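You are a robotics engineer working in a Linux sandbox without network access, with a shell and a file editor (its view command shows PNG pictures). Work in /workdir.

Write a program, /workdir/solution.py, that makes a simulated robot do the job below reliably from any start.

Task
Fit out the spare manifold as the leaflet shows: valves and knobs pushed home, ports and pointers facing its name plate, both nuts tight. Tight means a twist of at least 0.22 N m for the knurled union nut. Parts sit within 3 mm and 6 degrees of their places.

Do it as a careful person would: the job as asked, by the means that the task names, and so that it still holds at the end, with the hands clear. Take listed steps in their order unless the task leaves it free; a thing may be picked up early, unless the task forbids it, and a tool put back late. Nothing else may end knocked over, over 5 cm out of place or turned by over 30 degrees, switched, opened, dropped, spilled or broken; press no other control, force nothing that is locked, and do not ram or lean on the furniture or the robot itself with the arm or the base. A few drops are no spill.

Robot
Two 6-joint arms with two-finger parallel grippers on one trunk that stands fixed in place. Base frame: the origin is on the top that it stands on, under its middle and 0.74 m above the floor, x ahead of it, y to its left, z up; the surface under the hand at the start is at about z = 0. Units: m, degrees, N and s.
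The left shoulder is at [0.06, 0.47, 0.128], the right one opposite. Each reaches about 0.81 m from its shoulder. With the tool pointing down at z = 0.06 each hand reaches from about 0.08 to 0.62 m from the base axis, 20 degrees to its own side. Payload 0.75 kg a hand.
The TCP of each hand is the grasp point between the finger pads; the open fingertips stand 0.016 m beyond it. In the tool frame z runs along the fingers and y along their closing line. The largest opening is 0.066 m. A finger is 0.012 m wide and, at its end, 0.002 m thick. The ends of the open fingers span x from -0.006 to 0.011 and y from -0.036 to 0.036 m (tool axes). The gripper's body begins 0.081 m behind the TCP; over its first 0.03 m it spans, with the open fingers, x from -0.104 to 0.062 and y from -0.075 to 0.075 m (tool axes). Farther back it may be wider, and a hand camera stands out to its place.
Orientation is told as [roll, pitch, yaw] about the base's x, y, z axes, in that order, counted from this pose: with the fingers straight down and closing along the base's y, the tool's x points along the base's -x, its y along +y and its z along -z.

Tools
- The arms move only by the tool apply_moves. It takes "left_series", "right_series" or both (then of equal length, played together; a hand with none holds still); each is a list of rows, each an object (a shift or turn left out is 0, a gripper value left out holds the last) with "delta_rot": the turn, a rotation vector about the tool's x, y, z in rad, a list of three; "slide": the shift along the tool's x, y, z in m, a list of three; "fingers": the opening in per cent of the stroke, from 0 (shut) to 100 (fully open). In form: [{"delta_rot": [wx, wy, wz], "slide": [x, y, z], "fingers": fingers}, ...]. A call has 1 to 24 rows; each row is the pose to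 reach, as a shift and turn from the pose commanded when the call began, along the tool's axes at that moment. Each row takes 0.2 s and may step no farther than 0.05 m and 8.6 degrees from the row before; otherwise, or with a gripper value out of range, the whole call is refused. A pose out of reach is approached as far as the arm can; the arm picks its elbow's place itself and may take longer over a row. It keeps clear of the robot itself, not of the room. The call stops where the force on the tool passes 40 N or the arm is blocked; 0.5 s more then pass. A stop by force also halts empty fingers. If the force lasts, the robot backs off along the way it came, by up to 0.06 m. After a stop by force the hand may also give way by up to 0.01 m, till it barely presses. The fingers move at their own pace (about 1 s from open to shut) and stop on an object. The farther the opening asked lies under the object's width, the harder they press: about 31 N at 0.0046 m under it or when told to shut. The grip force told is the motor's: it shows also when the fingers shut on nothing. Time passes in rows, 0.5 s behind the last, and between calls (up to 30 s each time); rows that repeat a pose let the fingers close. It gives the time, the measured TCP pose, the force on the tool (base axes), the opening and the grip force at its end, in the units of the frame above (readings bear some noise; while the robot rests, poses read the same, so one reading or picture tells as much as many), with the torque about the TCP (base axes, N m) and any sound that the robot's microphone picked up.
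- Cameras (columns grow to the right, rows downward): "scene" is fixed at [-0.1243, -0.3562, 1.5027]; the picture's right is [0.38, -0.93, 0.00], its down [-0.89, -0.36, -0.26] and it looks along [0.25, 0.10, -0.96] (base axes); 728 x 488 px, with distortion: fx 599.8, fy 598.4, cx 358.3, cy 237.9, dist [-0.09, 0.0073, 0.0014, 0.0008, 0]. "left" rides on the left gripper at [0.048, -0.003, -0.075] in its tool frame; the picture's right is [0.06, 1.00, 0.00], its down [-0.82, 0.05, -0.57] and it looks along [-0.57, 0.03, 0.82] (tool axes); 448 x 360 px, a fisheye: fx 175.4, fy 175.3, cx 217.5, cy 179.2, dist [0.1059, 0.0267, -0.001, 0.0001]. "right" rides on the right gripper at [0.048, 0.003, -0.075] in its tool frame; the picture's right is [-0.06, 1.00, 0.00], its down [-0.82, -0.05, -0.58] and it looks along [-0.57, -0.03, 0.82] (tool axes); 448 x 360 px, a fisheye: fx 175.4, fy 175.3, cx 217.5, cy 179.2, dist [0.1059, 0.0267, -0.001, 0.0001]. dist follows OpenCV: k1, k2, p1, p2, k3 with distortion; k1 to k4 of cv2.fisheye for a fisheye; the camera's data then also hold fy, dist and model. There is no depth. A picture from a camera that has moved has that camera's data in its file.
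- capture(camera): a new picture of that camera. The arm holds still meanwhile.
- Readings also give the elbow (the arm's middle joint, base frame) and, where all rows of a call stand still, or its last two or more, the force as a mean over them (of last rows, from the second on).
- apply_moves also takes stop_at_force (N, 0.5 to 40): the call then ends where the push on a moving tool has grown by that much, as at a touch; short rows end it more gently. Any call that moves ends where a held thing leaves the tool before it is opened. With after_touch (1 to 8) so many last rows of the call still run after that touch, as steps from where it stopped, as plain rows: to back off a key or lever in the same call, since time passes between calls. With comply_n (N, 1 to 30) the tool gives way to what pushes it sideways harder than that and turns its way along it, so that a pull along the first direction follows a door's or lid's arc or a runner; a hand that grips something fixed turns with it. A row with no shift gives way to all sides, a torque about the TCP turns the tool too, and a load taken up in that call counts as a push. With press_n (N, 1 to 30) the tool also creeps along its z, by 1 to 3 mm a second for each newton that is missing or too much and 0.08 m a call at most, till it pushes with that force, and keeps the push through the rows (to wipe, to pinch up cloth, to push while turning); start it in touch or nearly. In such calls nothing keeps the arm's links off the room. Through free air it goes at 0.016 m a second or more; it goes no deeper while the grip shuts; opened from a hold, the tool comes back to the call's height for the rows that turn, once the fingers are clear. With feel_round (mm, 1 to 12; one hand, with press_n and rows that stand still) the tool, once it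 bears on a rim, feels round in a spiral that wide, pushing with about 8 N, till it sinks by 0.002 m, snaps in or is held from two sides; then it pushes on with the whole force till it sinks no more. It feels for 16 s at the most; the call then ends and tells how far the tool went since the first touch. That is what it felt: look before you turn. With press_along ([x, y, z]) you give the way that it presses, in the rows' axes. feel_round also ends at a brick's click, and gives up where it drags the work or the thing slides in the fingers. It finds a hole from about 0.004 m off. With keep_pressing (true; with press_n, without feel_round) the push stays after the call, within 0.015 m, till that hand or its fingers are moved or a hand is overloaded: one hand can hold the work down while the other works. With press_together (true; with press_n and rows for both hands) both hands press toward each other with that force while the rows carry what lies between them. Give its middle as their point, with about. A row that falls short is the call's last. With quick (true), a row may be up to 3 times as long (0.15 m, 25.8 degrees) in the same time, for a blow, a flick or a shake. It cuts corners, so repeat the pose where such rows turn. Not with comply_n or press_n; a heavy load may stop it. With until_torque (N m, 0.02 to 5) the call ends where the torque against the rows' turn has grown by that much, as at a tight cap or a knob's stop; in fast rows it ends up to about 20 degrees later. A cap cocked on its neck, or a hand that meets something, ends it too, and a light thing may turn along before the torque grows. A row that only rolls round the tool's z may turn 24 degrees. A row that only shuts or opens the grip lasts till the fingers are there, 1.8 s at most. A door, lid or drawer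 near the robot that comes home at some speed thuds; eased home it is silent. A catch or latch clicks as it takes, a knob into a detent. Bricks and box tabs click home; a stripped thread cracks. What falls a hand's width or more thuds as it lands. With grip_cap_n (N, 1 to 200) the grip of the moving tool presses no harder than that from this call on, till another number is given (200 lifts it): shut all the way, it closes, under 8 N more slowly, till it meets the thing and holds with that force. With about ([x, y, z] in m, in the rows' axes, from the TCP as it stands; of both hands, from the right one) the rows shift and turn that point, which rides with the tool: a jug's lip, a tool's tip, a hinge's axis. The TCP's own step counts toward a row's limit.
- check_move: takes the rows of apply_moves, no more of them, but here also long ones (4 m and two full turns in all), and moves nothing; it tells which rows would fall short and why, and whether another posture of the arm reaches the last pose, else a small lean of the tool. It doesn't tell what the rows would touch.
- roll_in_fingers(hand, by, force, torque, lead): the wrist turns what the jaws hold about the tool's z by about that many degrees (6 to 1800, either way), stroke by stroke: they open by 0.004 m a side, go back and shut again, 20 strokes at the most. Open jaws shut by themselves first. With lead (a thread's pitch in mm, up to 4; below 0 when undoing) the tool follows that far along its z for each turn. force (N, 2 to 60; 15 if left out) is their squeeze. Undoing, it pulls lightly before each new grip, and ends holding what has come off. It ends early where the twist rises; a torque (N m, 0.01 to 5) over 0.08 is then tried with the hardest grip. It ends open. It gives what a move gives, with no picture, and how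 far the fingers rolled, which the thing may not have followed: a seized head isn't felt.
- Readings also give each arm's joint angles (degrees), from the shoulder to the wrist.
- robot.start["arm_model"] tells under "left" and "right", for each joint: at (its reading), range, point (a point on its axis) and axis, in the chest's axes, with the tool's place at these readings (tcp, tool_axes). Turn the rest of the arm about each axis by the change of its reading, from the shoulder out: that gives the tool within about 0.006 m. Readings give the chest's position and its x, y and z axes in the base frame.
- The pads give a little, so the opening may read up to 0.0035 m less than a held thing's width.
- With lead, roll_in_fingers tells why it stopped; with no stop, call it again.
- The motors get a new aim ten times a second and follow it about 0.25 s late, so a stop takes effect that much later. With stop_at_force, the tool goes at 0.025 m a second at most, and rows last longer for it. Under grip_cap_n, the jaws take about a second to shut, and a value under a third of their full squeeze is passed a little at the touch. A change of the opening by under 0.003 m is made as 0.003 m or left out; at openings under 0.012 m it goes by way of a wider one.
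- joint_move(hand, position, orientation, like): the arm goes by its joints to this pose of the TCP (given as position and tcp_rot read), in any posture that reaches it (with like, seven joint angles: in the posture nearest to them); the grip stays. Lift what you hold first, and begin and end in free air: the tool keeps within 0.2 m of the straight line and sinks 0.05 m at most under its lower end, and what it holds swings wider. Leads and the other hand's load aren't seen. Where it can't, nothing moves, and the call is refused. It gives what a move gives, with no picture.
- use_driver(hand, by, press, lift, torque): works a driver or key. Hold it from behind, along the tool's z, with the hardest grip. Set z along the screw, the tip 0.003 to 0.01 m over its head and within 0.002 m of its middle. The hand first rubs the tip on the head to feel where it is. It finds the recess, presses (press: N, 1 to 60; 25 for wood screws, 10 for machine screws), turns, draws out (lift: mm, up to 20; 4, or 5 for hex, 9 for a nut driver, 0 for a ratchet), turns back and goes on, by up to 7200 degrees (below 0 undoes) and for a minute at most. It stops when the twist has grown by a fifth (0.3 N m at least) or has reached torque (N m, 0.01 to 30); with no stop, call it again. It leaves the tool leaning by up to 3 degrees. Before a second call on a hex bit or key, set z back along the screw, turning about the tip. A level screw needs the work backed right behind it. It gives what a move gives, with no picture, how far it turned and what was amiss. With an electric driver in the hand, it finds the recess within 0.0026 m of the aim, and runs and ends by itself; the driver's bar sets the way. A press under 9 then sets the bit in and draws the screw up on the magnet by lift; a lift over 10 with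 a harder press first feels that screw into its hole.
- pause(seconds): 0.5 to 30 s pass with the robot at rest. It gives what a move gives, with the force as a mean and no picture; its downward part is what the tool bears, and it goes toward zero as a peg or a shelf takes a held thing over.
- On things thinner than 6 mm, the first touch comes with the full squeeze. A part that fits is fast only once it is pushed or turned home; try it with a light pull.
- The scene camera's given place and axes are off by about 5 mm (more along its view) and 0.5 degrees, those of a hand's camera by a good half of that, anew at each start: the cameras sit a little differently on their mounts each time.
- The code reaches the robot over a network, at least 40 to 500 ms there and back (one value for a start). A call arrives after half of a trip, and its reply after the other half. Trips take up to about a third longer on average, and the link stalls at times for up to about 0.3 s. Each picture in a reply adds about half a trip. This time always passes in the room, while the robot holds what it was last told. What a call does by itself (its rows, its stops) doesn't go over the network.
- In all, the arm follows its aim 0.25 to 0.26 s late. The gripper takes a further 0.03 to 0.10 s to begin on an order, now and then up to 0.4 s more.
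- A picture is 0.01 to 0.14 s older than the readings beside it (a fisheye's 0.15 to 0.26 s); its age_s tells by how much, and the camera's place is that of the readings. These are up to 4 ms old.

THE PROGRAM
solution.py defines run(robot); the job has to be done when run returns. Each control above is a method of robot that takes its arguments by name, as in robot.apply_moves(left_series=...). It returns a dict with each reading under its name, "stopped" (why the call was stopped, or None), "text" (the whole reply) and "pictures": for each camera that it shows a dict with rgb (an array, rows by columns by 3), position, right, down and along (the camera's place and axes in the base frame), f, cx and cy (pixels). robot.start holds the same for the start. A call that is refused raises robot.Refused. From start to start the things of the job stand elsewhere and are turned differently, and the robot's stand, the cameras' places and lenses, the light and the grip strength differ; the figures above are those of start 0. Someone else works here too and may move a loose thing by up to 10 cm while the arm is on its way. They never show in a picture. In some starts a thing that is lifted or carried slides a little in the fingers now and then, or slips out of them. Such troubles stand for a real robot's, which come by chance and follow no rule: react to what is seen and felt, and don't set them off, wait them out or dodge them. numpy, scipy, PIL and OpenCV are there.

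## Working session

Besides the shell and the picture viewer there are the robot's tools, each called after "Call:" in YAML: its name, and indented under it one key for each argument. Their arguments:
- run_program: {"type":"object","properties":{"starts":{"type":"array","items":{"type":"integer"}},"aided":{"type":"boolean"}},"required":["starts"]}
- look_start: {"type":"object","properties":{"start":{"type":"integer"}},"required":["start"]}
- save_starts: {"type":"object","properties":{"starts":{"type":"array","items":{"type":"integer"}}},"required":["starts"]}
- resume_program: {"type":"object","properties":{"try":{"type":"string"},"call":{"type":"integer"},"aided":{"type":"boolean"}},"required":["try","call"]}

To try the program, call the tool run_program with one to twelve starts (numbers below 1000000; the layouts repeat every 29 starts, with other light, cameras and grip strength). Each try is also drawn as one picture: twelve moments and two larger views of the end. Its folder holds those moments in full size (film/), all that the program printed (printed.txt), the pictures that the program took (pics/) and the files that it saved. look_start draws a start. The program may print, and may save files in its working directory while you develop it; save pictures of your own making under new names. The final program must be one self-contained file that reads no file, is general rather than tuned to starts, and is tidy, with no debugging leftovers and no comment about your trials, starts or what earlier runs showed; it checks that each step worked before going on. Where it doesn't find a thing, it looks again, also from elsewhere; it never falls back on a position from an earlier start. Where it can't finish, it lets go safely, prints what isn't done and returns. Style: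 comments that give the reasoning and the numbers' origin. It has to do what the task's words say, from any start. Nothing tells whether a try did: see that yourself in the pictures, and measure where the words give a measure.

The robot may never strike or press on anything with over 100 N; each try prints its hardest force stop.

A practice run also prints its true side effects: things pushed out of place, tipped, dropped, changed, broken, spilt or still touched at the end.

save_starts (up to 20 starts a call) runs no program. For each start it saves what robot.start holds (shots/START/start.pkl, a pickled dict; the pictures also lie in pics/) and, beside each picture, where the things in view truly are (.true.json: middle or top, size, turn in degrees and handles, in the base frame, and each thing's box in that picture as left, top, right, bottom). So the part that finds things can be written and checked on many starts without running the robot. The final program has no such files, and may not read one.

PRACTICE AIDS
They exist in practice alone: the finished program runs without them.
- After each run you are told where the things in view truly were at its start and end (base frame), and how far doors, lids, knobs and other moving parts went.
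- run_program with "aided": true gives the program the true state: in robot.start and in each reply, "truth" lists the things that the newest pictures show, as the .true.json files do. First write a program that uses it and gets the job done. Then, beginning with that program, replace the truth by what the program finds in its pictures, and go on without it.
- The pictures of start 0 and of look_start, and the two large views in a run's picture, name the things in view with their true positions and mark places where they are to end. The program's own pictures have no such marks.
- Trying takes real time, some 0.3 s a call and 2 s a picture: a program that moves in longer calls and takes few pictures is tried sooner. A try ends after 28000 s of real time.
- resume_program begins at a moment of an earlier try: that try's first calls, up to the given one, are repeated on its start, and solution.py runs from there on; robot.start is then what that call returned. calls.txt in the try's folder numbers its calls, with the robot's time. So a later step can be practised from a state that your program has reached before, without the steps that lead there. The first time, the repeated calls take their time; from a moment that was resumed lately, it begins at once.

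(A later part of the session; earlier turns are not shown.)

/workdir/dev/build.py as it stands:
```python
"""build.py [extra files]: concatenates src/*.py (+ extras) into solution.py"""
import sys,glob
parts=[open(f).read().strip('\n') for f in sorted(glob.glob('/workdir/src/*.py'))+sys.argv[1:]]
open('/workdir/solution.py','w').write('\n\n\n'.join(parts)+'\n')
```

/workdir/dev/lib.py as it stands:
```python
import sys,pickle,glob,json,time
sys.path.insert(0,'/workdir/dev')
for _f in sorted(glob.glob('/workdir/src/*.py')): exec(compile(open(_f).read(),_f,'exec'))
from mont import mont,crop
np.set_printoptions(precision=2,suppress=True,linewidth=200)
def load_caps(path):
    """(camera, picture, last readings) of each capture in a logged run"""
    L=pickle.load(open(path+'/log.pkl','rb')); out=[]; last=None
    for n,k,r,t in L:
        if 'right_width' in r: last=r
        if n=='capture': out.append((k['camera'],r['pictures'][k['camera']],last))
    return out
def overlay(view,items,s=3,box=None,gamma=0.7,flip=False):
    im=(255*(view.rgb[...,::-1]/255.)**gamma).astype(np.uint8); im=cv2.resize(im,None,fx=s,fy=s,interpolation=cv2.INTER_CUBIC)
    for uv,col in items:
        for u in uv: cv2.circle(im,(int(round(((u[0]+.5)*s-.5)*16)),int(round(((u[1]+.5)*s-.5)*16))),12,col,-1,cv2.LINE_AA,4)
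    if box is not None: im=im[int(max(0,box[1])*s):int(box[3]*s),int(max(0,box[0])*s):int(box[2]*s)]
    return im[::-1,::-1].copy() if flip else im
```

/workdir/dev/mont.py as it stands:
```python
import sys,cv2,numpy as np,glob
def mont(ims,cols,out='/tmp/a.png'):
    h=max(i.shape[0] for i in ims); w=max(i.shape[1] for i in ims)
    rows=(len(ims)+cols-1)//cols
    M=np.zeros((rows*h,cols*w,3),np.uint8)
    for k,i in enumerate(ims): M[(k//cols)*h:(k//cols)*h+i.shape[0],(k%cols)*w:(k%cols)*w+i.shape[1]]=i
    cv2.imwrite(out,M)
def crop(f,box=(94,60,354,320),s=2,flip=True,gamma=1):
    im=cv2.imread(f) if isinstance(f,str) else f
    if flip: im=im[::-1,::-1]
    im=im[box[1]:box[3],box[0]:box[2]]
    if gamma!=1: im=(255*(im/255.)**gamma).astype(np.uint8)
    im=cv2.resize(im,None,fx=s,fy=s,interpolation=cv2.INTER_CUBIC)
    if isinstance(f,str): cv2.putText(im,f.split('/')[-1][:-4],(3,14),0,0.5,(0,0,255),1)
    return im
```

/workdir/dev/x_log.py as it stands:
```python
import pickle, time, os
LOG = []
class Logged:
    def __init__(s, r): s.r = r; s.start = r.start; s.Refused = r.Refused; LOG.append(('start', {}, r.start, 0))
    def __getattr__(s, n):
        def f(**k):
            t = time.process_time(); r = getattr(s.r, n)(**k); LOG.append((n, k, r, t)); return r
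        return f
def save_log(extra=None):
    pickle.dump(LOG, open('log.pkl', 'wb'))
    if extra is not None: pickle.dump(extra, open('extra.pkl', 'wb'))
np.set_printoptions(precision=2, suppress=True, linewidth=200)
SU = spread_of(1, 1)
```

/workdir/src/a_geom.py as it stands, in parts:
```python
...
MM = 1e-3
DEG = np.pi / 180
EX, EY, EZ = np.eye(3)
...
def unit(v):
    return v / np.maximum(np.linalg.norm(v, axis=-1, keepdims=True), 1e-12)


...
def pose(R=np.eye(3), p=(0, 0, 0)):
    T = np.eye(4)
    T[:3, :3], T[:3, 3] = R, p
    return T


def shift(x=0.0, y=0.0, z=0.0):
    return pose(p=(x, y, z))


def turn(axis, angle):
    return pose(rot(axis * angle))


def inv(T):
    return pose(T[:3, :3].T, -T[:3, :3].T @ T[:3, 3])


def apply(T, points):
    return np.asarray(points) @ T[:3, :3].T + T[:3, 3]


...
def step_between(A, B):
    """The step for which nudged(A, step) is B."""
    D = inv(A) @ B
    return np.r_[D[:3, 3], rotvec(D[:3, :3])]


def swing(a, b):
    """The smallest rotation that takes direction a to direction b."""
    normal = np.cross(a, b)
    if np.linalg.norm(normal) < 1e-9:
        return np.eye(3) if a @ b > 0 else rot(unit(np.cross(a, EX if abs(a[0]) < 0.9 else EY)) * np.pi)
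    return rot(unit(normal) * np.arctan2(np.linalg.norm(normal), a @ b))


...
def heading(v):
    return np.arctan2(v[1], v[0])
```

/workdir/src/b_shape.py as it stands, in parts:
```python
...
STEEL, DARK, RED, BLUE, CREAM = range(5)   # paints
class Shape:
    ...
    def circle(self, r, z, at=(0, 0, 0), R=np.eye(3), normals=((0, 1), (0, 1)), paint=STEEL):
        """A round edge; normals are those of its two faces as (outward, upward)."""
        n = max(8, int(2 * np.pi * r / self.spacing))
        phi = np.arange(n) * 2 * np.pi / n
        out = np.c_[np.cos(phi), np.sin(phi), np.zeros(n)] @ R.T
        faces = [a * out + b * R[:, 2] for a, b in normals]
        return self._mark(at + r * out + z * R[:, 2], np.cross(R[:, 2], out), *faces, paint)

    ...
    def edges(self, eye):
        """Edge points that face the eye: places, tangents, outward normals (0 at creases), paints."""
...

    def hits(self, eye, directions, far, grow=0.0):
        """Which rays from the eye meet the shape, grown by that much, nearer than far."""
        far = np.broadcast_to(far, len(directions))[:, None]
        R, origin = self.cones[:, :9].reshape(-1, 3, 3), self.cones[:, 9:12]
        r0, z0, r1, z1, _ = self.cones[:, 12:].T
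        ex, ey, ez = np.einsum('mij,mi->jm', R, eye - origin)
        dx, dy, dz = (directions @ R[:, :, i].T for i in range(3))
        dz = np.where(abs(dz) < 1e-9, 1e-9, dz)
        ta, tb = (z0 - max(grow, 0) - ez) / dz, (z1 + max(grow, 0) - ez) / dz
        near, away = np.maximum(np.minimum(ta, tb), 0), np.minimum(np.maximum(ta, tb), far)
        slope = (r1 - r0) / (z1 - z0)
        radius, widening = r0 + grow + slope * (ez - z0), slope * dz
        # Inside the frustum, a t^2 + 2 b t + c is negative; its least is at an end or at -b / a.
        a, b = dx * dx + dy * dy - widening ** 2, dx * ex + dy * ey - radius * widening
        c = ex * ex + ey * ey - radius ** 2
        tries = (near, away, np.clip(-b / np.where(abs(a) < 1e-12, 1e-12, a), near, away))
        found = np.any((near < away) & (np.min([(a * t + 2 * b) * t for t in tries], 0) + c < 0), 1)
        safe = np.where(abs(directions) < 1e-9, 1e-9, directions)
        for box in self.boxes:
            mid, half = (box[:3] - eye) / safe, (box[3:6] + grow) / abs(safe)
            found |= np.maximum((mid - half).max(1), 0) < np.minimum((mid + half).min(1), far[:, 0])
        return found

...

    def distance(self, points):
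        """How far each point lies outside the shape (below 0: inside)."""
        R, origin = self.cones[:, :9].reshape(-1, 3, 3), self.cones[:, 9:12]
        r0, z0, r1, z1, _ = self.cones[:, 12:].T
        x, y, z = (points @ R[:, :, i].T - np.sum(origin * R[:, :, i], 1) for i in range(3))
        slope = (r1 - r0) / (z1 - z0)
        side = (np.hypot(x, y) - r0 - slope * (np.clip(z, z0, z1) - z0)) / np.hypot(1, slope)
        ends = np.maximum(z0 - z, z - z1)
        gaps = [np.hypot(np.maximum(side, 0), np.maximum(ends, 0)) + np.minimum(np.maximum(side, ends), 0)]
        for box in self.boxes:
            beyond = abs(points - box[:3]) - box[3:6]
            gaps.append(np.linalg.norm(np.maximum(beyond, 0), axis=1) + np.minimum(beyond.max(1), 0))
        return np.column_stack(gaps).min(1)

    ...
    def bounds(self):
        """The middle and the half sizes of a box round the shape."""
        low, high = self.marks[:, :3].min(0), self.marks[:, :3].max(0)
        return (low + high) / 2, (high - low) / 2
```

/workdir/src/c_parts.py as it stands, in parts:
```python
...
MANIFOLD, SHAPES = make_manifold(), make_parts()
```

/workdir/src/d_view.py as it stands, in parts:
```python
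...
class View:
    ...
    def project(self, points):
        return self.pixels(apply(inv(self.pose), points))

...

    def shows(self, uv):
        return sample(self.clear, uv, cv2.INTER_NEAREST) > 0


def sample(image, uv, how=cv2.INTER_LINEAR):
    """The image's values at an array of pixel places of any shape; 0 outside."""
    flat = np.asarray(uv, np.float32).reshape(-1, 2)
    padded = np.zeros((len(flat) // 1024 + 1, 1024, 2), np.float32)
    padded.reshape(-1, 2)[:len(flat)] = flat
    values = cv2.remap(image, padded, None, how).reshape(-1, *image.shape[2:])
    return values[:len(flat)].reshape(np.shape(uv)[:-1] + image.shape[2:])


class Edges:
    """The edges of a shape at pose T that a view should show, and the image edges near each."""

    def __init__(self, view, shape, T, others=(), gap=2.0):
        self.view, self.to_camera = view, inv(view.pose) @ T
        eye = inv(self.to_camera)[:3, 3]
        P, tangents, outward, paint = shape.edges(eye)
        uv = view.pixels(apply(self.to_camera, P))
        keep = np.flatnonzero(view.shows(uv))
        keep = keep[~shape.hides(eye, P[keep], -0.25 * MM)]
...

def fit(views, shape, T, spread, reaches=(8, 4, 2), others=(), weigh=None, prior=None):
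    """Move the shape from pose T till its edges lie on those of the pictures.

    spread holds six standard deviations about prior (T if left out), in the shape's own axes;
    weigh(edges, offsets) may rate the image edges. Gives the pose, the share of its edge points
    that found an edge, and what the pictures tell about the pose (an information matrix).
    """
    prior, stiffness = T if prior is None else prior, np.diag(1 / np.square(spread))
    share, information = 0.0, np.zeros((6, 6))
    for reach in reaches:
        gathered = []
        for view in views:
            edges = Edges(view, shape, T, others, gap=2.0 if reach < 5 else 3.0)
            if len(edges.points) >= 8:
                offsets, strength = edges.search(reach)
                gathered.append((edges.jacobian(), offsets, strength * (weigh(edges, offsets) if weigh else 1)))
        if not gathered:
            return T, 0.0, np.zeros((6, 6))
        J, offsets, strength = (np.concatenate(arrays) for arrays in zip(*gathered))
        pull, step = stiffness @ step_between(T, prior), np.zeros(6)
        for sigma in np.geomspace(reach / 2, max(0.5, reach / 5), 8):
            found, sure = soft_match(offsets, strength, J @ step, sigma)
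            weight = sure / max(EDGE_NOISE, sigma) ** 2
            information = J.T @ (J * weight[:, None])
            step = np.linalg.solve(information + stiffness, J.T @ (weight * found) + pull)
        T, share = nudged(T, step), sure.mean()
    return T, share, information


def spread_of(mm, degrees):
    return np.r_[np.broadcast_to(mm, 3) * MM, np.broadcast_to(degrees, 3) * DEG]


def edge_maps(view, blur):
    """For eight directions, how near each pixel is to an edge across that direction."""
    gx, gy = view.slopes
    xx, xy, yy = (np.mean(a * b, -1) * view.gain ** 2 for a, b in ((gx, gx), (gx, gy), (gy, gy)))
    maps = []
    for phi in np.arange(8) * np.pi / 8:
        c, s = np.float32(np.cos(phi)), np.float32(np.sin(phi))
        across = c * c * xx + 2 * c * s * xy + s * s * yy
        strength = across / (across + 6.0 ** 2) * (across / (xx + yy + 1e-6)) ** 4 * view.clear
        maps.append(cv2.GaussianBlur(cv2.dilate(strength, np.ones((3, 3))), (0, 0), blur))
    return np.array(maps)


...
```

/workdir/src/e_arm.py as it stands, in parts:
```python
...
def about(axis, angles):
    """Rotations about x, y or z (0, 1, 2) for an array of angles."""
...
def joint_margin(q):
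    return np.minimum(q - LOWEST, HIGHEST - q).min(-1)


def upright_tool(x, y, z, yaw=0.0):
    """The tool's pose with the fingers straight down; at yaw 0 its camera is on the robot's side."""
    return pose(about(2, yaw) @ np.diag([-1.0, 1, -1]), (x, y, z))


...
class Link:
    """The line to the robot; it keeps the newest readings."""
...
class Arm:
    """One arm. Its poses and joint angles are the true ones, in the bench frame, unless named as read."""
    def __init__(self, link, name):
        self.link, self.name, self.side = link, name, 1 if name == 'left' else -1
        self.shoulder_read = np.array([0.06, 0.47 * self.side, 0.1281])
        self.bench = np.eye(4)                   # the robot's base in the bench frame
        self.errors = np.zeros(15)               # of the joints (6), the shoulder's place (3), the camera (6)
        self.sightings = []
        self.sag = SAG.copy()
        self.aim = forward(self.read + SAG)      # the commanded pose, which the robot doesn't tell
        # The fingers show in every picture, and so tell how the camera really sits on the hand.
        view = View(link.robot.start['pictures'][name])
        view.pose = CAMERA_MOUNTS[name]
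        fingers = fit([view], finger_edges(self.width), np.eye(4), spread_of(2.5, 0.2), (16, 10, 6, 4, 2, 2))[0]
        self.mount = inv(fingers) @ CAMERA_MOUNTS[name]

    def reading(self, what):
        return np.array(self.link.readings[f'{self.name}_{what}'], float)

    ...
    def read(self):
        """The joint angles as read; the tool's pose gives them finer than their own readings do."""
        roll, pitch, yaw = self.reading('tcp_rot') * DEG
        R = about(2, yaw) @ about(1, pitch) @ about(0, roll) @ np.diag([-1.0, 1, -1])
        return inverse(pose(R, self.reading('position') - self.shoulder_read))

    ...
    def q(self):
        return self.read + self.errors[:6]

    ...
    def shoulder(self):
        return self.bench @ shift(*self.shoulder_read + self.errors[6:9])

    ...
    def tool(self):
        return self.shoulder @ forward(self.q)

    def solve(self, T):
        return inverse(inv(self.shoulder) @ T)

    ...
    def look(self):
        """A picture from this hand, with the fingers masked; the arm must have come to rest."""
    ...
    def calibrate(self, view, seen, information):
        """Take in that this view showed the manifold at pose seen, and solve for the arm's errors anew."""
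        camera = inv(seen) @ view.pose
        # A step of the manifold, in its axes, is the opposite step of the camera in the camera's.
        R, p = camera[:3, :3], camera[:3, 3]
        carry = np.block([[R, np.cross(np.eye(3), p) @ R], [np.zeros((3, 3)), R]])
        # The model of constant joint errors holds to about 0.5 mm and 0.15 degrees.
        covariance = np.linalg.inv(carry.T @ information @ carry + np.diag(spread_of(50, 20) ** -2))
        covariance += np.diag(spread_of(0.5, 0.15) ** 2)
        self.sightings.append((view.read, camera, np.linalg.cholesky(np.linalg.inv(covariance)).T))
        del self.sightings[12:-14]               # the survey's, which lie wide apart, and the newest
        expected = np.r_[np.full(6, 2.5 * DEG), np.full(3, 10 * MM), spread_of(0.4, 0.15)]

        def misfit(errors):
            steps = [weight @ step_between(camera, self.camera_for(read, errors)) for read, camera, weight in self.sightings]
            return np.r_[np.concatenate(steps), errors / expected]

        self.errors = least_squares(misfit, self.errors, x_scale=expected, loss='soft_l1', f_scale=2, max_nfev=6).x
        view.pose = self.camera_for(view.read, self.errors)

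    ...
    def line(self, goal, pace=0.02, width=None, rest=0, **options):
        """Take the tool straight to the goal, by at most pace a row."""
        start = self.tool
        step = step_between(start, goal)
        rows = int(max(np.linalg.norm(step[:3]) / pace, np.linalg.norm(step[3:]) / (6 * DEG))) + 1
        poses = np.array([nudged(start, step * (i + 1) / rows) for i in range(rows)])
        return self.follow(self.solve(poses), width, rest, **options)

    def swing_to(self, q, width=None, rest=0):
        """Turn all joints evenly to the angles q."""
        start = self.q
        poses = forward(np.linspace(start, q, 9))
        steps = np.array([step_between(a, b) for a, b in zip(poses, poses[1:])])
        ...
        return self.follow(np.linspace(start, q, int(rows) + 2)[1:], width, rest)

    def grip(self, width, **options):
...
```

View /tmp/a.png

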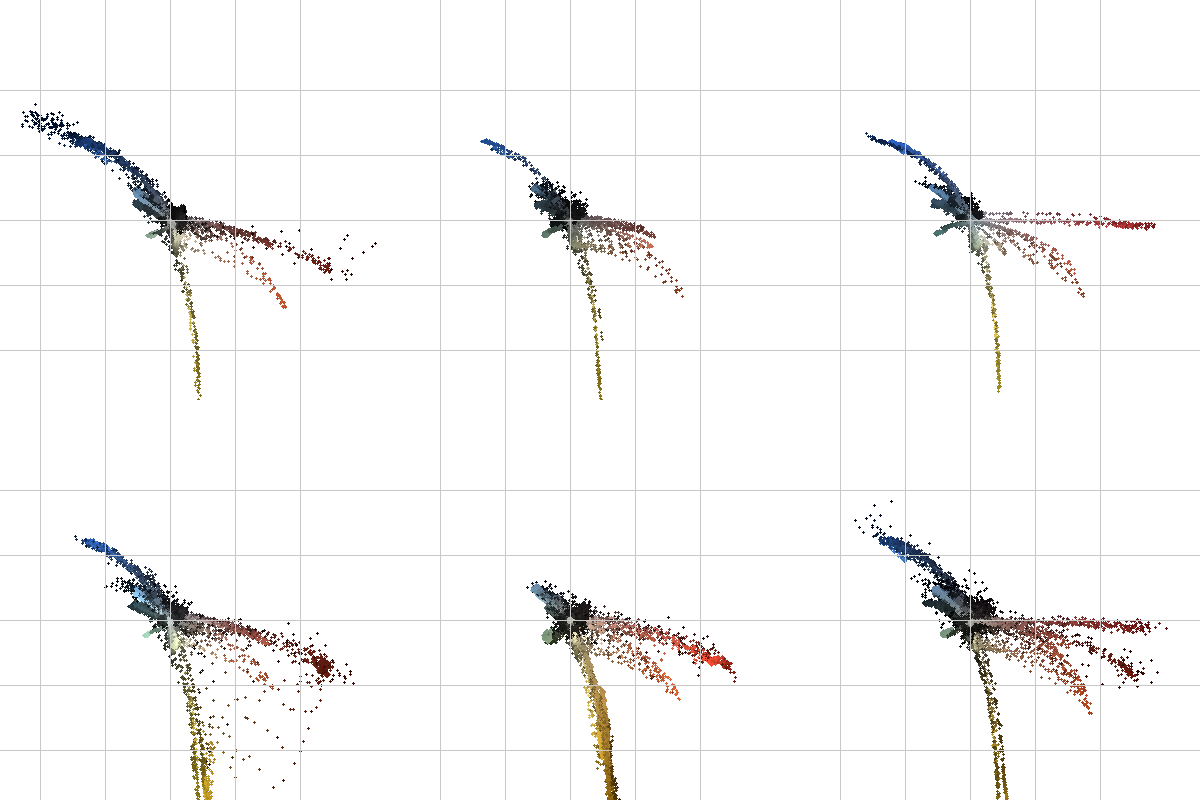

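```bash
cd /workdir; python - <<'E'
import re
p='src/a_geom.py'; s=open(p).read()
s=s.replace('''def swing(a, b):''','''def carry(T):
    """The matrix that turns a step in the axes of pose T into the same motion in the outer axes."""
    R, p = T[:3, :3], T[:3, 3]
    return np.block([[R, np.cross(np.eye(3), p) @ R], [np.zeros((3, 3)), R]])


def spread_of(mm, degrees):
    """Six standard deviations of a step."""
    return np.r_[np.broadcast_to(mm, 3) * MM, np.broadcast_to(degrees, 3) * DEG]


def known_to(mm, degrees, T=np.eye(4)):
    """The information matrix of a thing at pose T whose place is known so well in the outer axes."""
    return carry(T).T @ np.diag(spread_of(mm, degrees) ** -2) @ carry(T)


def swing(a, b):''')
s+='''

def ramp(x, low, high):
    """0 at low, rising to 1 at high."""
    return np.clip((x - low) / (high - low), 0, 1)
'''
open(p,'w').write(s)
p='src/b_shape.py'; s=open(p).read()
a=s.index('    def hits('); b=s.index('    def distance(')
s=s[:a]+'''    def depths(self, eye, directions, grow=0.0):
        """How far along each ray it enters each frustum and box, grown by that much; inf for a miss."""
        R, origin = self.cones[:, :9].reshape(-1, 3, 3), self.cones[:, 9:12]
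        r0, z0, r1, z1, _ = self.cones[:, 12:].T
        ex, ey, ez = np.einsum('mij,mi->jm', R, eye - origin)
        dx, dy, dz = (directions @ R[:, :, i].T for i in range(3))
        dz = np.where(abs(dz) < 1e-9, 1e-9, dz)
        ta, tb = (z0 - max(grow, 0) - ez) / dz, (z1 + max(grow, 0) - ez) / dz
        near, away = np.maximum(np.minimum(ta, tb), 0), np.maximum(ta, tb)
        slope = (r1 - r0) / (z1 - z0)
        radius, widening = r0 + grow + slope * (ez - z0), slope * dz
        # Inside the endless cone, a t^2 + 2 b t + c is negative.
        a, b = dx * dx + dy * dy - widening ** 2, dx * ex + dy * ey - radius * widening
        c = ex * ex + ey * ey - radius ** 2
        root = b * b - a * c
        side = np.where(root > 0, c / (np.sqrt(abs(root)) - b + 1e-15), -1)
        entry = np.where((a * near + 2 * b) * near + c < 0, near, side)
        found = [np.where((near <= entry) & (entry < away), entry, np.inf)]
        safe = np.where(abs(directions) < 1e-9, 1e-9, directions)
        for box in self.boxes:
            middle, half = (box[:3] - eye) / safe, (box[3:6] + grow) / abs(safe)
            entry = np.maximum((middle - half).max(1), 0)
            found.append(np.where(entry < (middle + half).min(1), entry, np.inf))
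        return np.column_stack(found)

    def hides(self, eye, points, grow):
        distance = np.linalg.norm(points - eye, axis=1)
        return self.depths(eye, (points - eye) / distance[:, None], grow).min(1) < distance - 0.8 * MM

    def paints_seen(self, eye, directions):
        """The paint that each ray meets first; -1 for a miss."""
        depths = self.depths(eye, directions)
        paints = np.r_[self.cones[:, -1], self.boxes[:, -1]].astype(int)
        return np.where(np.isfinite(depths.min(1)), paints[depths.argmin(1)], -1)

'''+s[b:]
open(p,'w').write(s)
p='src/d_view.py'; s=open(p).read()
a=s.index('def spread_of'); b=s.index('def edge_maps'); s=s[:a]+s[b:]
s=s.replace('def fit(views, shape, T, spread, reaches','def fit(views, shape, T, stiffness, reaches')
s=s.replace('''    spread holds six standard deviations about prior (T if left out), in the shape's own axes;''','''    stiffness is the information matrix of prior (T if left out), in the shape's own axes;''')
s=s.replace("prior, stiffness = T if prior is None else prior, np.diag(1 / np.square(spread))","prior = T if prior is None else prior")
s=s.replace('''    def shows(self, uv):
        return sample(self.clear, uv, cv2.INTER_NEAREST) > 0
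''','''    def shows(self, uv):
        return sample(self.clear, uv, cv2.INTER_NEAREST) > 0

    @functools.cached_property
    def tones(self):
        """Logarithms of red over green, blue over green and brightness, counted from the grey bench."""
        r, g, b = np.log(cv2.GaussianBlur(self.rgb.astype(np.float32), (0, 0), 0.5) + 6).transpose(2, 0, 1)
        bright = (self.clear > 0) & (g >= np.percentile(g[self.clear > 0], 40))
        # The colour casts stay within these bounds; the blue board and the green table don't.
        grey = bright & (abs(b - r) < 0.27) & (r + b - 2 * g > -0.2)
        return [tone - np.median(tone[grey if grey.any() else bright]) for tone in (r - g, b - g, g)]

    @functools.cached_property
    def paints(self):
        """For each pixel and paint, how well the two agree (0 to 1); steel has no colour of its own."""
        red, blue, light = self.tones
        is_red = ramp(red, 0.15, 0.35) * ramp(blue + 1.3 * red, -0.2, 0)
        is_blue = ramp(blue - red, 0.55, 0.75)
        is_cream = ramp(-blue, 0.06, 0.13) * ramp(blue, -0.7, -0.5) * ramp(red, -0.1, -0.04) * (1 - is_red)
        is_dark = ramp(-light, 0.7, 1.1) * ramp(abs(blue - red), 0.35, 0.2)
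        return np.dstack([1 - np.max([is_dark, is_red, is_blue, is_cream], 0), is_dark, is_red, is_blue, is_cream])
''')
s=s.replace('''def sample(image, uv, how=cv2.INTER_LINEAR):
    """The image's values at an array of pixel places of any shape; 0 outside."""
''','''def sample(image, uv, how=cv2.INTER_LINEAR):
    """The image's values at an array of pixel places of any shape; 0 outside."""
''')
open(p,'w').write(s)
p='src/e_arm.py'; s=open(p).read()
s=s.replace("np.eye(4), spread_of(2.5, 0.2), (16","np.eye(4), known_to(2.5, 0.2), (16")
a=s.index("        # A step of the manifold, in its axes"); b=s.index("        covariance += ")
s=s[:a]+'''        covariance = np.linalg.inv(carry(camera).T @ information @ carry(camera) + known_to(50, 20))
        # The model of constant joint errors holds to about 0.5 mm and 0.15 degrees.
'''+s[b:]
open(p,'w').write(s)
E
cat > src/f_find.py <<'E'
# ---------------------------------------------------------------------------------------------
# Finding loose parts: guesses from a map of the bench, then a fit of each guess to the pictures.
# ---------------------------------------------------------------------------------------------

def resting(kind, tilt, roll=0.0):
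    """The pose of a part that rests so on the bench, its middle over the origin."""
    R = about(1, tilt * DEG) @ about(2, roll * DEG)
    points = SHAPES[kind].marks[:, :3] @ R.T
    return pose(R, np.r_[-(points.min(0) + points.max(0))[:2] / 2, -points[:, 2].min()])


# The ways in which each part can rest: its axis' tilt and its roll about that axis, in degrees.
RESTS = {kind: [resting(kind, *way) for way in ways] for kind, ways in {
    'ring': [(0,)], 'plug': [(0,), (101,)], 'nipple': [(0,), (101,)], 'nut': [(0,)],
    'valve': [(90, 90), (90, -90)], 'knob': [(90, 62), (90, -62), (180,)]}.items()}
CELL = 2 * MM


def is_round(kind, T):
    """Whether a turn about the vertical leaves the part as it is."""
    return kind not in ('valve', 'knob') and abs(T[2, 2]) > 0.99


@functools.cache
def templates(kind):
    """The part's paints from above, in each rest and every 15 degrees, for matching with a map."""
    half = int(np.linalg.norm(SHAPES[kind].bounds[1]) / CELL) + 4
    cells = np.dstack([*np.mgrid[-half:half + 1, -half:half + 1] * CELL, np.full((2 * half + 1,) * 2, 0.012)])
    made = []
    for rest in RESTS[kind]:
        for yaw in np.arange(0, 1 if is_round(kind, rest) else 360, 15):
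            T = turn(EZ, yaw * DEG) @ rest
            eye = apply(inv(T), EZ)
            seen = SHAPES[kind].paints_seen(eye, unit(apply(inv(T), cells.reshape(-1, 3)) - eye)).reshape(cells.shape[:2])
            kernels = {}
            for paint in set(seen[seen > STEEL]) or {STEEL}:
                inside = (seen == paint).astype(np.float32)
                around = cv2.dilate(inside, cv2.getStructuringElement(cv2.MORPH_ELLIPSE, (9, 9)))
                around -= cv2.dilate(inside, np.ones((3, 3)))
                kernels[paint] = inside / inside.sum() - around / around.sum()
            made.append((T, kernels))
    return made


class BenchMap:
    """The paints of several views laid onto the level of the lying parts; steel stands for fine contrast."""

    def __init__(self, views, low, high):
        self.low = np.array(low)
        x, y = np.meshgrid(*(np.arange(a, b, CELL) for a, b in zip(low, high)), indexing='ij')
        self.points = np.dstack([x, y, np.full(x.shape, 0.012)]).astype(np.float32)
        total, self.seen = np.zeros(x.shape + (5,), np.float32), np.zeros(x.shape, np.float32)
        for view in views:
            sight = self.points - view.pose[:3, 3].astype(np.float32)
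            squares = np.sum(sight * sight, -1)
            # Steep views count most: they show a tall thing where it stands.
            steep = np.nonzero((sight[..., 2] ** 2 > 0.3 * squares) & (sight @ view.pose[:3, 2] > 0))
            uv = view.project(self.points[steep])
            weight = sample(view.open, uv, cv2.INTER_NEAREST) * (sight[steep][:, 2] ** 2 / squares[steep]) ** 3
            weight *= view.focal[0] ** 2 / squares[steep] / 500 ** 2
            layers = view.paints.copy()
            contrast = np.sqrt(sum(np.mean(g * g, -1) for g in view.slopes)) * view.gain
            layers[..., STEEL] = ramp(contrast, 3, 10) * cv2.erode(layers[..., STEEL], np.ones((5, 5)))
            total[steep] += weight[:, None] * np.dstack([sample(layers[..., i].copy(), uv) for i in range(5)])[0]
            self.seen[steep] += weight
        self.paints = (total / (self.seen[..., None] + 0.01)).transpose(2, 0, 1).copy()

    def guesses(self, kind, count, least):
        """The places that look most like that part; at each, its poses from the likeliest on."""
        scores = []
        for _, kernels in templates(kind):
            # The knob's small pointer shows less surely than its body.
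            weights = {paint: 1.0 if len(kernels) == 1 else 0.35 if paint == RED else 0.65 for paint in kernels}
            scores.append(sum(weights[paint] * cv2.filter2D(self.paints[paint], -1, kernel) for paint, kernel in kernels.items()).astype(np.float16))
        best, found = functools.reduce(np.maximum, scores).astype(np.float32), []
        while len(found) < count and best.max() > least:
            i, j = np.unravel_index(best.argmax(), best.shape)
            near = np.s_[max(i - 4, 0):i + 5, max(j - 4, 0):j + 5]
            order = np.argsort([-score[near].max() for score in scores])
            places = [self.points[near].reshape(-1, 3)[scores[k][near].argmax()] for k in order]
            found.append([shift(*place[:2]) @ templates(kind)[k][0] for k, place in zip(order, places)])
            cv2.circle(best, (int(j), int(i)), 16 if kind == 'valve' else 10, 0, -1)
        return found


def by_colour(edges, offsets):
    """Rates image edges: a painted part's outline has that paint inside, and less of it outside."""
    weights = np.ones(offsets.shape)
    for paint in set(edges.paint[edges.outline].astype(int)) - {STEEL}:
        these = edges.outline & (edges.paint == paint)
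        layer = edges.view.paints[..., paint].copy()
        inside, outside = (sample(layer, edges.uv[these, None] + (offsets[these] + step)[..., None] * edges.normals[these, None])
                           for step in (-1.7, 2.2))
        weights[these] = 0.1 + 0.9 * ramp(inside - outside, 0, 0.4)
    return weights


def middle_of(shape, T):
    return apply(T, shape.bounds[0])


def colour_match(view, shape, T, others=()):
    """How well the paints in and round the part's outline agree with the picture (about 0 to 1)."""
    corners = view.project(apply(T, shape.marks[::5, :3]))
    low, high = corners.min(0) - 5, corners.max(0) + 5
    step = max(1.0, (high - low).max() / 50)
    uv = np.dstack(np.meshgrid(*(np.arange(a, b, step) for a, b in zip(low, high))))
    eye, rays = view.pose[:3, 3], view.rays(uv.reshape(-1, 2))
    seen = shape.paints_seen(apply(inv(T), eye), rays @ T[:3, :3]).reshape(uv.shape[:2])
    usable = view.shows(uv)
    for other, where in others:
        depth = other.depths(apply(inv(where), eye), rays @ where[:3, :3], MM).min(1).reshape(seen.shape)
        usable &= depth > np.linalg.norm(middle_of(shape, T) - eye)
    near = cv2.dilate((seen >= 0).astype(np.uint8), np.ones((7, 7))) > 0
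    agree, total = 0.0, 1e-6
    for paint in set(seen[seen > STEEL]) or {STEEL}:
        shown, meant = sample(view.paints[..., paint].copy(), uv), seen == paint
        area = usable & (meant if paint == STEEL else near)
        agree, total = agree + shown[area & meant].sum(), total + np.maximum(shown, meant)[area].sum()
    return agree / total, np.sum(usable & (seen >= 0)) / max(np.sum(seen >= 0), 1)


def loosely(shape, T, mm, degrees):
    """The information matrix for a part whose middle and turn are known so well in the room's axes."""
    return known_to(mm, degrees, pose(T[:3, :3], -T[:3, :3] @ shape.bounds[0]))
E
cat > /tmp/t.py <<'E'
import sys; sys.path.insert(0,'/workdir/dev')
from lib import *
class FakeRobot: pass
def replay(path):
    L=pickle.load(open(path+'/log.pkl','rb')); X=pickle.load(open(path+'/extra.pkl','rb'))
    r=FakeRobot(); r.start=L[0][2]; link=Link(r); arms={}
    for h in ('left','right'): arms[h]=Arm(link,h); arms[h].__dict__.update(X['arms'][h])
    V=[]
    for n,k,rep,t in L[1:]:
        if n!='capture': link.readings=rep
        elif k['camera']!='scene':
            r.capture=lambda camera:rep; v=arms[k['camera']].look(); v.open=v.clear; V.append(v)
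    return arms,V
arms,V=replay('runs/006_start0'); V=V[:6]+V[8:14]
t=time.time(); M=BenchMap(V,(-.32,-.7),(.38,.66)); print(time.time()-t)
P=M.paints; im=np.dstack([P[BLUE]+P[STEEL]*.7,P[CREAM]+P[STEEL]*.7+P[DARK]*.4,P[RED]+P[CREAM]+P[STEEL]*.7]).clip(0,1)*255
im=cv2.resize(im.astype(np.uint8)[::-1,::-1],None,fx=2,fy=2)
B=arms['left'].bench
for kind in SHAPES:
    t=time.time(); G=M.guesses(kind,6,.15); print(kind,time.time()-t,[np.round(apply(inv(B),middle_of(SHAPES[kind],g[0]))[:2]*1e3).astype(int).tolist() for g in G])
cv2.imwrite('/tmp/a.png',im)
E
export OMP_NUM_THREADS=1; python /tmp/t.py
```

```text
Traceback (most recent call last):
  File "/tmp/t.py", line 14, in <module>
    arms,V=replay('runs/006_start0'); V=V[:6]+V[8:14]
           ~~~~~~^^^^^^^^^^^^^^^^^^^
  File "/tmp/t.py", line 7, in replay
    for h in ('left','right'): arms[h]=Arm(link,h); arms[h].__dict__.update(X['arms'][h])
                                       ~~~^^^^^^^^
  File "/workdir/src/e_arm.py", line 107, in __init__
    fingers = fit([view], finger_edges(self.width), np.eye(4), known_to(2.5, 0.2), (16, 10, 6, 4, 2, 2))[0]
              ~~~^^^^^^^^^^^^^^^^^^^^^^^^^^^^^^^^^^^^^^^^^^^^^^^^^^^^^^^^^^^^^^^^^^^^^^^^^^^^^^^^^^^^^^^
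  File "/workdir/src/d_view.py", line 170, in fit
    edges = Edges(view, shape, T, others, gap=2.0 if reach < 5 else 3.0)
  File "/workdir/src/d_view.py", line 107, in __init__
    keep = keep[~shape.hides(eye, P[keep], -0.25 * MM)]
                 ~~~~~~~~~~~^^^^^^^^^^^^^^^^^^^^^^^^^^
  File "/workdir/src/b_shape.py", line 111, in hides
    return self.depths(eye, (points - eye) / distance[:, None], grow).min(1) < distance - 0.8 * MM
           ~~~~~~~~~~~~~~~~~~~~~~~~~~~~~~~~~~~~~~~~~~~~~~~~~~~~~~~~~~~~~~^^^
ValueError: zero-size array to reduction operation minimum which has no identity
```

View /tmp/a.png

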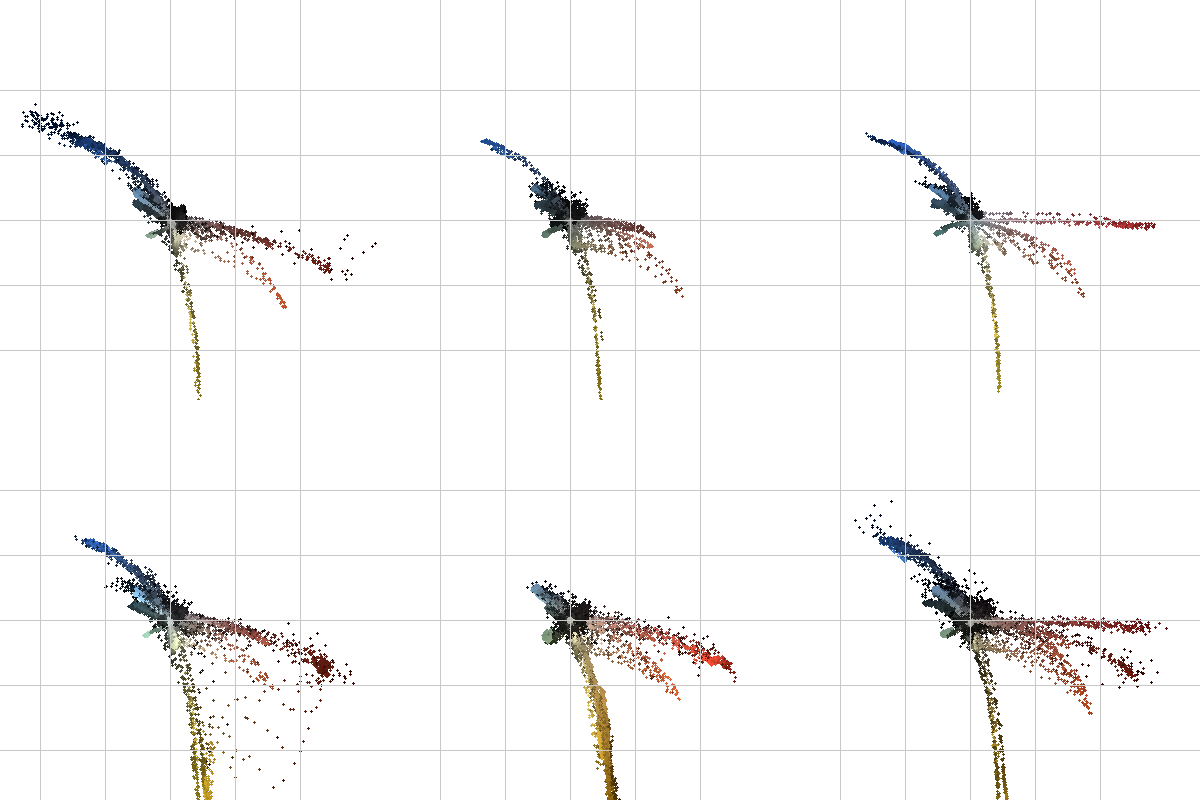

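```bash
cd /workdir; sed -i 's/grow).min(1) < distance - 0.8 \* MM/grow).min(1, initial=np.inf) < distance - 0.8 * MM/' src/b_shape.py; python - <<'E'
s=open('/tmp/t.py').read(); a=s.index('class FakeRobot'); b=s.index("arms,V=replay")
open('/workdir/dev/lib.py','a').write(s[a:b]); open('/tmp/t.py','w').write(s[:a]+s[b:])
E
export OMP_NUM_THREADS=1; python /tmp/t.py
```

```text
0.4163656234741211
ring 0.02927374839782715 [[91, 109], [281, 88], [181, 237], [596, 321], [594, 287], [306, 448]]
plug 0.6635656356811523 [[91, 109], [596, 321], [315, 448], [281, 88], [596, 287], [501, 53]]
nipple 0.4057784080505371 [[268, -464], [369, -396], [370, -466], [209, -17], [337, 204], [250, -70]]
nut 0.024772167205810547 [[448, -31], [344, -180], [448, -43], [356, -182], [450, -19]]
valve 0.929450273513794 [[74, -165], [206, -576], [211, -198], [366, -584], [91, -197], [100, -157]]
knob 2.72051739692688 [[131, 167], [398, 334], [178, -95], [514, 41], [121, 173], [408, 340]]
```

View /tmp/a.png

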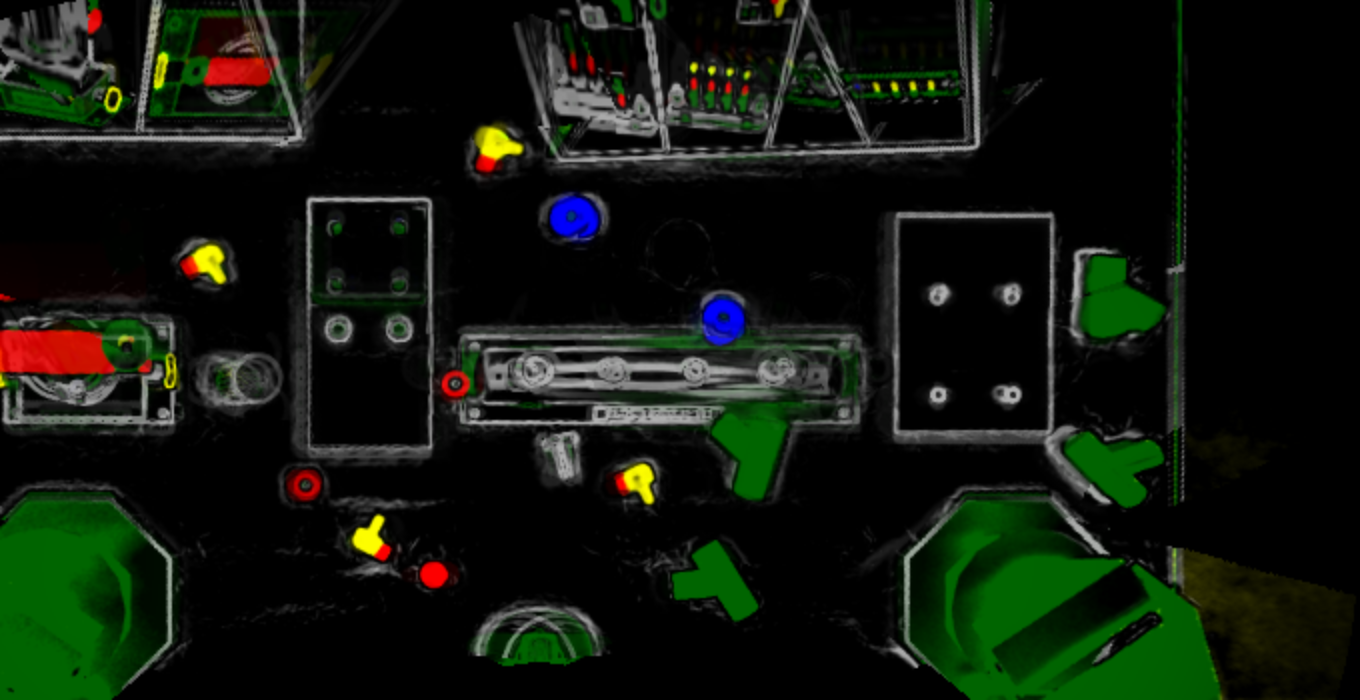

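```bash
cd /workdir
cat > src/g_room.py <<'E'
# ---------------------------------------------------------------------------------------------
# What stands where, and how much room it leaves the hands.
# ---------------------------------------------------------------------------------------------

class Thing:
    def __init__(self, kind, shape, T):
        self.kind, self.shape, self.pose = kind, shape, T

    @property
    def middle(self):
        return middle_of(self.shape, self.pose)


def finger_points(width):
    """Points on both fingers, as spheres (x, y, z, radius) in tool axes. A finger widens from its tip."""
    points = []
    for back in (0, 4, 8, 13, 19, 26, 34, 43, 54, 66, 80):
        xs = np.linspace(-1.3 - 0.366 * back, 9.3 + 0.2 * back, 3)
        ys = np.array([0.1 * back, 2 + 0.42 * min(back, 60)]) + width / MM / 2
        points += [(x, side * y, 16.4 - back, 0) for x in xs for y in ys for side in (1, -1)]
    return np.array(points) * MM


# The gripper's body, its two cameras and the wrist, as spheres in tool axes.
BODY = np.array([(x, y, -96, 15) for x in (-15, 15) for y in range(-60, 61, 20)]
                + [(x, y, -96, 15) for x in (-89, -65, -40) for y in (-15, 15)]
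                + [(48, 0, -88, 19), (-70, 0, -125, 32), (0, 0, -130, 45), (0, 0, -170, 42), (0, 0, -200, 42)]) * MM


def placed(T, spheres):
    """Spheres given in the axes of each of the poses T, in the outer axes."""
    centres = spheres[..., :3] @ np.swapaxes(T[..., :3, :3], -1, -2) + T[..., None, :3, 3]
    return np.concatenate([centres, np.broadcast_to(spheres[..., 3:], centres.shape[:-1] + (1,))], -1)


def gaps(spheres, things, far=0.05):
    """How far each sphere is from the nearest of the things, up to far."""
    flat = spheres.reshape(-1, 4)
    found = np.full(len(flat), far)
    for thing in things:
        local = apply(inv(thing.pose), flat[:, :3])
        middle, half = thing.shape.bounds
        near = np.flatnonzero((abs(local - middle) - half).max(1) - flat[:, 3] < found)
        if len(near):
            found[near] = np.minimum(found[near], thing.shape.distance(local[near]) - flat[near, 3])
    return found.reshape(spheres.shape[:-1])


def grasp(height, azimuth, lean, reach=8):
    """The tool's pose in a part's axes. The fingers close across the part's axis at this height (mm)
    and reach so far past it; they lean from that axis by lean (degrees), above 0 with the camera
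    on the side of the part's foot."""
    return shift(z=height * MM) @ turn(EZ, azimuth * DEG) @ turn(EY, (180 + lean) * DEG) @ shift(-4 * MM, 0, (reach - 16.4) * MM)
E
cat > dev/x_exp.py <<'E'
def restore(robot, path):
    link = Link(Logged(robot)); X = pickle.load(open('/workdir/runs/' + path + '/extra.pkl', 'rb')); arms = {}
    for h in ('left', 'right'):
        a = Arm.__new__(Arm); a.__dict__.update(X['arms'][h]); a.link = link; arms[h] = a
    return link, arms, X
def store(arms, X):
    X['arms'] = {a.name: {k: v for k, v in a.__dict__.items() if k != 'link'} for a in arms.values()}; save_log(X)
def sight(arm, view, others=()):
    T, share, info = fit([view], MANIFOLD, np.eye(4), known_to(20, 6), (6, 3, 2), others)
    before = step_between(view.pose, inv(T) @ view.pose) / SU
    if share > 0.4: arm.calibrate(view, T, info)
    return share, before
def settle(a, g, tol=0.8, n=4):
    for i in range(n):
        a.line(g); e = (a.tool[:3, 3] - g[:3, 3]) * 1e3
        if np.hypot(*e[:2]) < tol and abs(e[2]) < 2 * tol: break
    return e
def over(a, g, h=0.23, width=None):
    up = a.tool.copy(); up[2, 3] = max(up[2, 3], h - .04)
    if joint_margin(a.solve(up)) > -3 * DEG and up[2, 3] > a.tool[2, 3] + .005: a.line(up, .04)
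    top = g.copy(); top[2, 3] = max(g[2, 3], h - .04)
    if joint_margin(a.solve(top)) < -3 * DEG: top = g
    a.swing_to(a.solve(top), width)
    a.line(g, .03, rest=1)
def find(a, kind, xy, others=()):
    p = apply(a.bench, [*xy, 0]); w = p[:2] - a.shoulder[:2, 3]
    over(a, upright_tool(p[0], p[1], .15, heading(w))); v = a.look(); v.open = v.clear
    G = BenchMap([v], p[:2] - .06, p[:2] + .06).guesses(kind, 1, .05)[0][:4]; S = SHAPES[kind]
    F = [fit([v], S, T, loosely(S, T, (6, 6, 2), (4, 4, 15)), (8, 4, 2), others, by_colour) for T in G]
    T, share, _ = max(F, key=lambda f: f[1] + colour_match(v, S, f[0])[0]); print('found', kind, middle_of(S, T) * 1e3, T[:3, 2], T[:3, 0], share, colour_match(v, S, T))
    return T, v
SHOWN = []
def shot(v, items, name=''):
    im = cv2.resize((255 * (v.rgb[..., ::-1] / 255.) ** .7).astype(np.uint8), None, fx=3, fy=3, interpolation=cv2.INTER_CUBIC)
    for S, T in items:
        for u in Edges(v, S, T, gap=3).uv: cv2.circle(im, (int((u[0] + .5) * 3), int((u[1] + .5) * 3)), 1, (0, 255, 0), -1)
    im = im[::-1, ::-1][330:930, 370:1010].copy(); cv2.putText(im, name, (4, 20), 0, .7, (0, 0, 255), 2); cv2.imwrite('s%02d.png' % len(SHOWN), im); SHOWN.append(name)
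def tell(a, what):
    r = a.link.readings; t = r['text']; extra = [l for l in t.split('\n') if not l.startswith(('left_', 'right_', 'chest', 't:', 'left joints', 'right joints'))]
    print(what, 't', r['t'], 'p', a.tool[:3, 3] * 1e3, 'F', a.reading('contact_force'), 'Tz', a.reading('ft_torque')[2], 'w %.1f' % (a.width * 1e3), 'g', a.reading('finger_force'), *extra)
def simple_plan(a, kind, T, grasps, goals, width, things):
    best = None
    for G in grasps:
        P = T @ G; q = a.solve(P)
        if joint_margin(q) < 5 * DEG or joint_margin(a.solve(P @ shift(z=-.06))) < 2 * DEG: continue
        f = placed(P, finger_points(width)); b = placed(P, BODY)
        c = min(f[:, 2].min(), gaps(f, things + [Thing(kind, SHAPES[kind], T)]).min(), (b[:, 2] - b[:, 3]).min() / 4, gaps(b, things).min() / 4)
        if c < 0.0005: continue
        for goal in goals:
            q2 = a.solve(goal @ G); m = min(joint_margin(q2), joint_margin(a.solve(shift(z=.05) @ goal @ G)))
            if m < 5 * DEG: continue
            b2 = placed(goal @ G, BODY); c2 = min((b2[:, 2] - b2[:, 3]).min() - .03, gaps(b2, things).min())
            if c2 < .005: continue
            cost = -min(c, .004) * 1e3 - min(c2, .03) * 50 + abs(q2[3]) * .5 + abs(q[3]) * .5 - min(m, .4) + abs(q2[5] - q[5]) * .1
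            if best is None or cost < best[0]: best = (cost, G, goal, c, c2, q / DEG, q2 / DEG)
    print('plan', best[3:]); return best[1], best[2]
def pick(a, kind, T, v, G, width):
    S = SHAPES[kind]; over(a, T @ G @ shift(z=-.035), width=width); v2 = a.look()
    T2, share, _ = fit([v, v2], S, T, loosely(S, T, (4, 4, 2), (4, 4, 8)), (8, 4, 2), (), by_colour); print('close', step_between(T, T2) / SU, share); T = T2
    shot(v2, [(S, T)], 'pre')
    print('settle', settle(a, T @ G @ shift(z=-.02))); a.line(T @ G, .007); tell(a, 'down'); print('  err', step_between(T @ G, a.tool) / SU)
    a.grip(0); tell(a, 'grip'); H = inv(a.tool) @ T; shot(a.look(), [(S, T)], 'gripped')
    a.line(shift(z=.05) @ a.tool, .015, rest=1); tell(a, 'lift')
    return in_hand(a, kind, H)
def in_hand(a, kind, H, name='held'):
    S = SHAPES[kind]; v = a.look(); T = a.tool @ H
    T2, share, _ = fit([v], S, T, known_to((3, 1, 3), (3, 6, 3), shift(-.004, 0, -.008) @ H) + known_to(50, 20), (8, 4, 2), (), by_colour)
    print('in hand', step_between(T, T2) / SU, share); shot(v, [(S, T2)], name); return inv(a.tool) @ T2
E
cat > dev/x2.py <<'E'
def run(robot):
    link, arms, X = restore(robot, '006_start0'); a = arms['right']; man = [Thing('m', MANIFOLD, np.eye(4))]
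    try:
        T, v = find(a, 'valve', (.074, -.165))
        grasps = [grasp(14, az, lean) for az in range(0, 360, 180) for lean in (65, -65)]
        grasps += [grasp(14, az + 90, lean) for az in range(0, 360, 180) for lean in (65, -65)]
        goals = [shift(0, -.032, .0652) @ turn(EZ, y * DEG) for y in range(0, 360, 15)]
        G, goal = simple_plan(a, 'valve', T, grasps, goals, .044, man)
        H = pick(a, 'valve', T, v, G, .044); X['H'] = H; X['goal'] = goal
        over(a, shift(z=.04) @ goal @ inv(H)); v = a.look(); print(sight(a, v, [(SHAPES['valve'], a.tool @ H)])); H = in_hand(a, 'valve', H)
        print(settle(a, shift(z=.026) @ goal @ inv(H), .6, 6)); v = a.look(); shot(v, [(MANIFOLD, np.eye(4)), (SHAPES['valve'], a.tool @ H)], 'hover')
        X['H'] = H; print('calls', len(LOG) - 1)
        for z in (20, 16, 12, 8, 4, 0):
            a.line(shift(z=z * MM) @ goal @ inv(H)); tell(a, 'z%d' % z); print('     part', (a.tool @ H)[:3, 3] * 1e3)
        in_hand(a, 'valve', H, 'seated')
        a.grip(.044); v = a.look(); shot(v, [(SHAPES['valve'], goal)], 'open')
        a.line(a.tool @ shift(z=-.05), .015, rest=1); v = a.look(); print(sight(a, v))
        T2, share, _ = fit([v], SHAPES['valve'], goal, known_to((2, 2, 10), (4, 4, 15)), (10, 6, 3, 2), (), by_colour); print('final', step_between(goal, T2) / SU, share); X['valve'] = T2
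        shot(v, [(SHAPES['valve'], T2)], 'after')
    finally:
        store(arms, X)
E
python dev/build.py dev/x_log.py dev/x_exp.py dev/x2.py; tail -3 runs/006_start0/calls.txt
```

```text
91 95.4 s apply_moves
92 96.4 s apply_moves
93 100.6 s apply_moves
```

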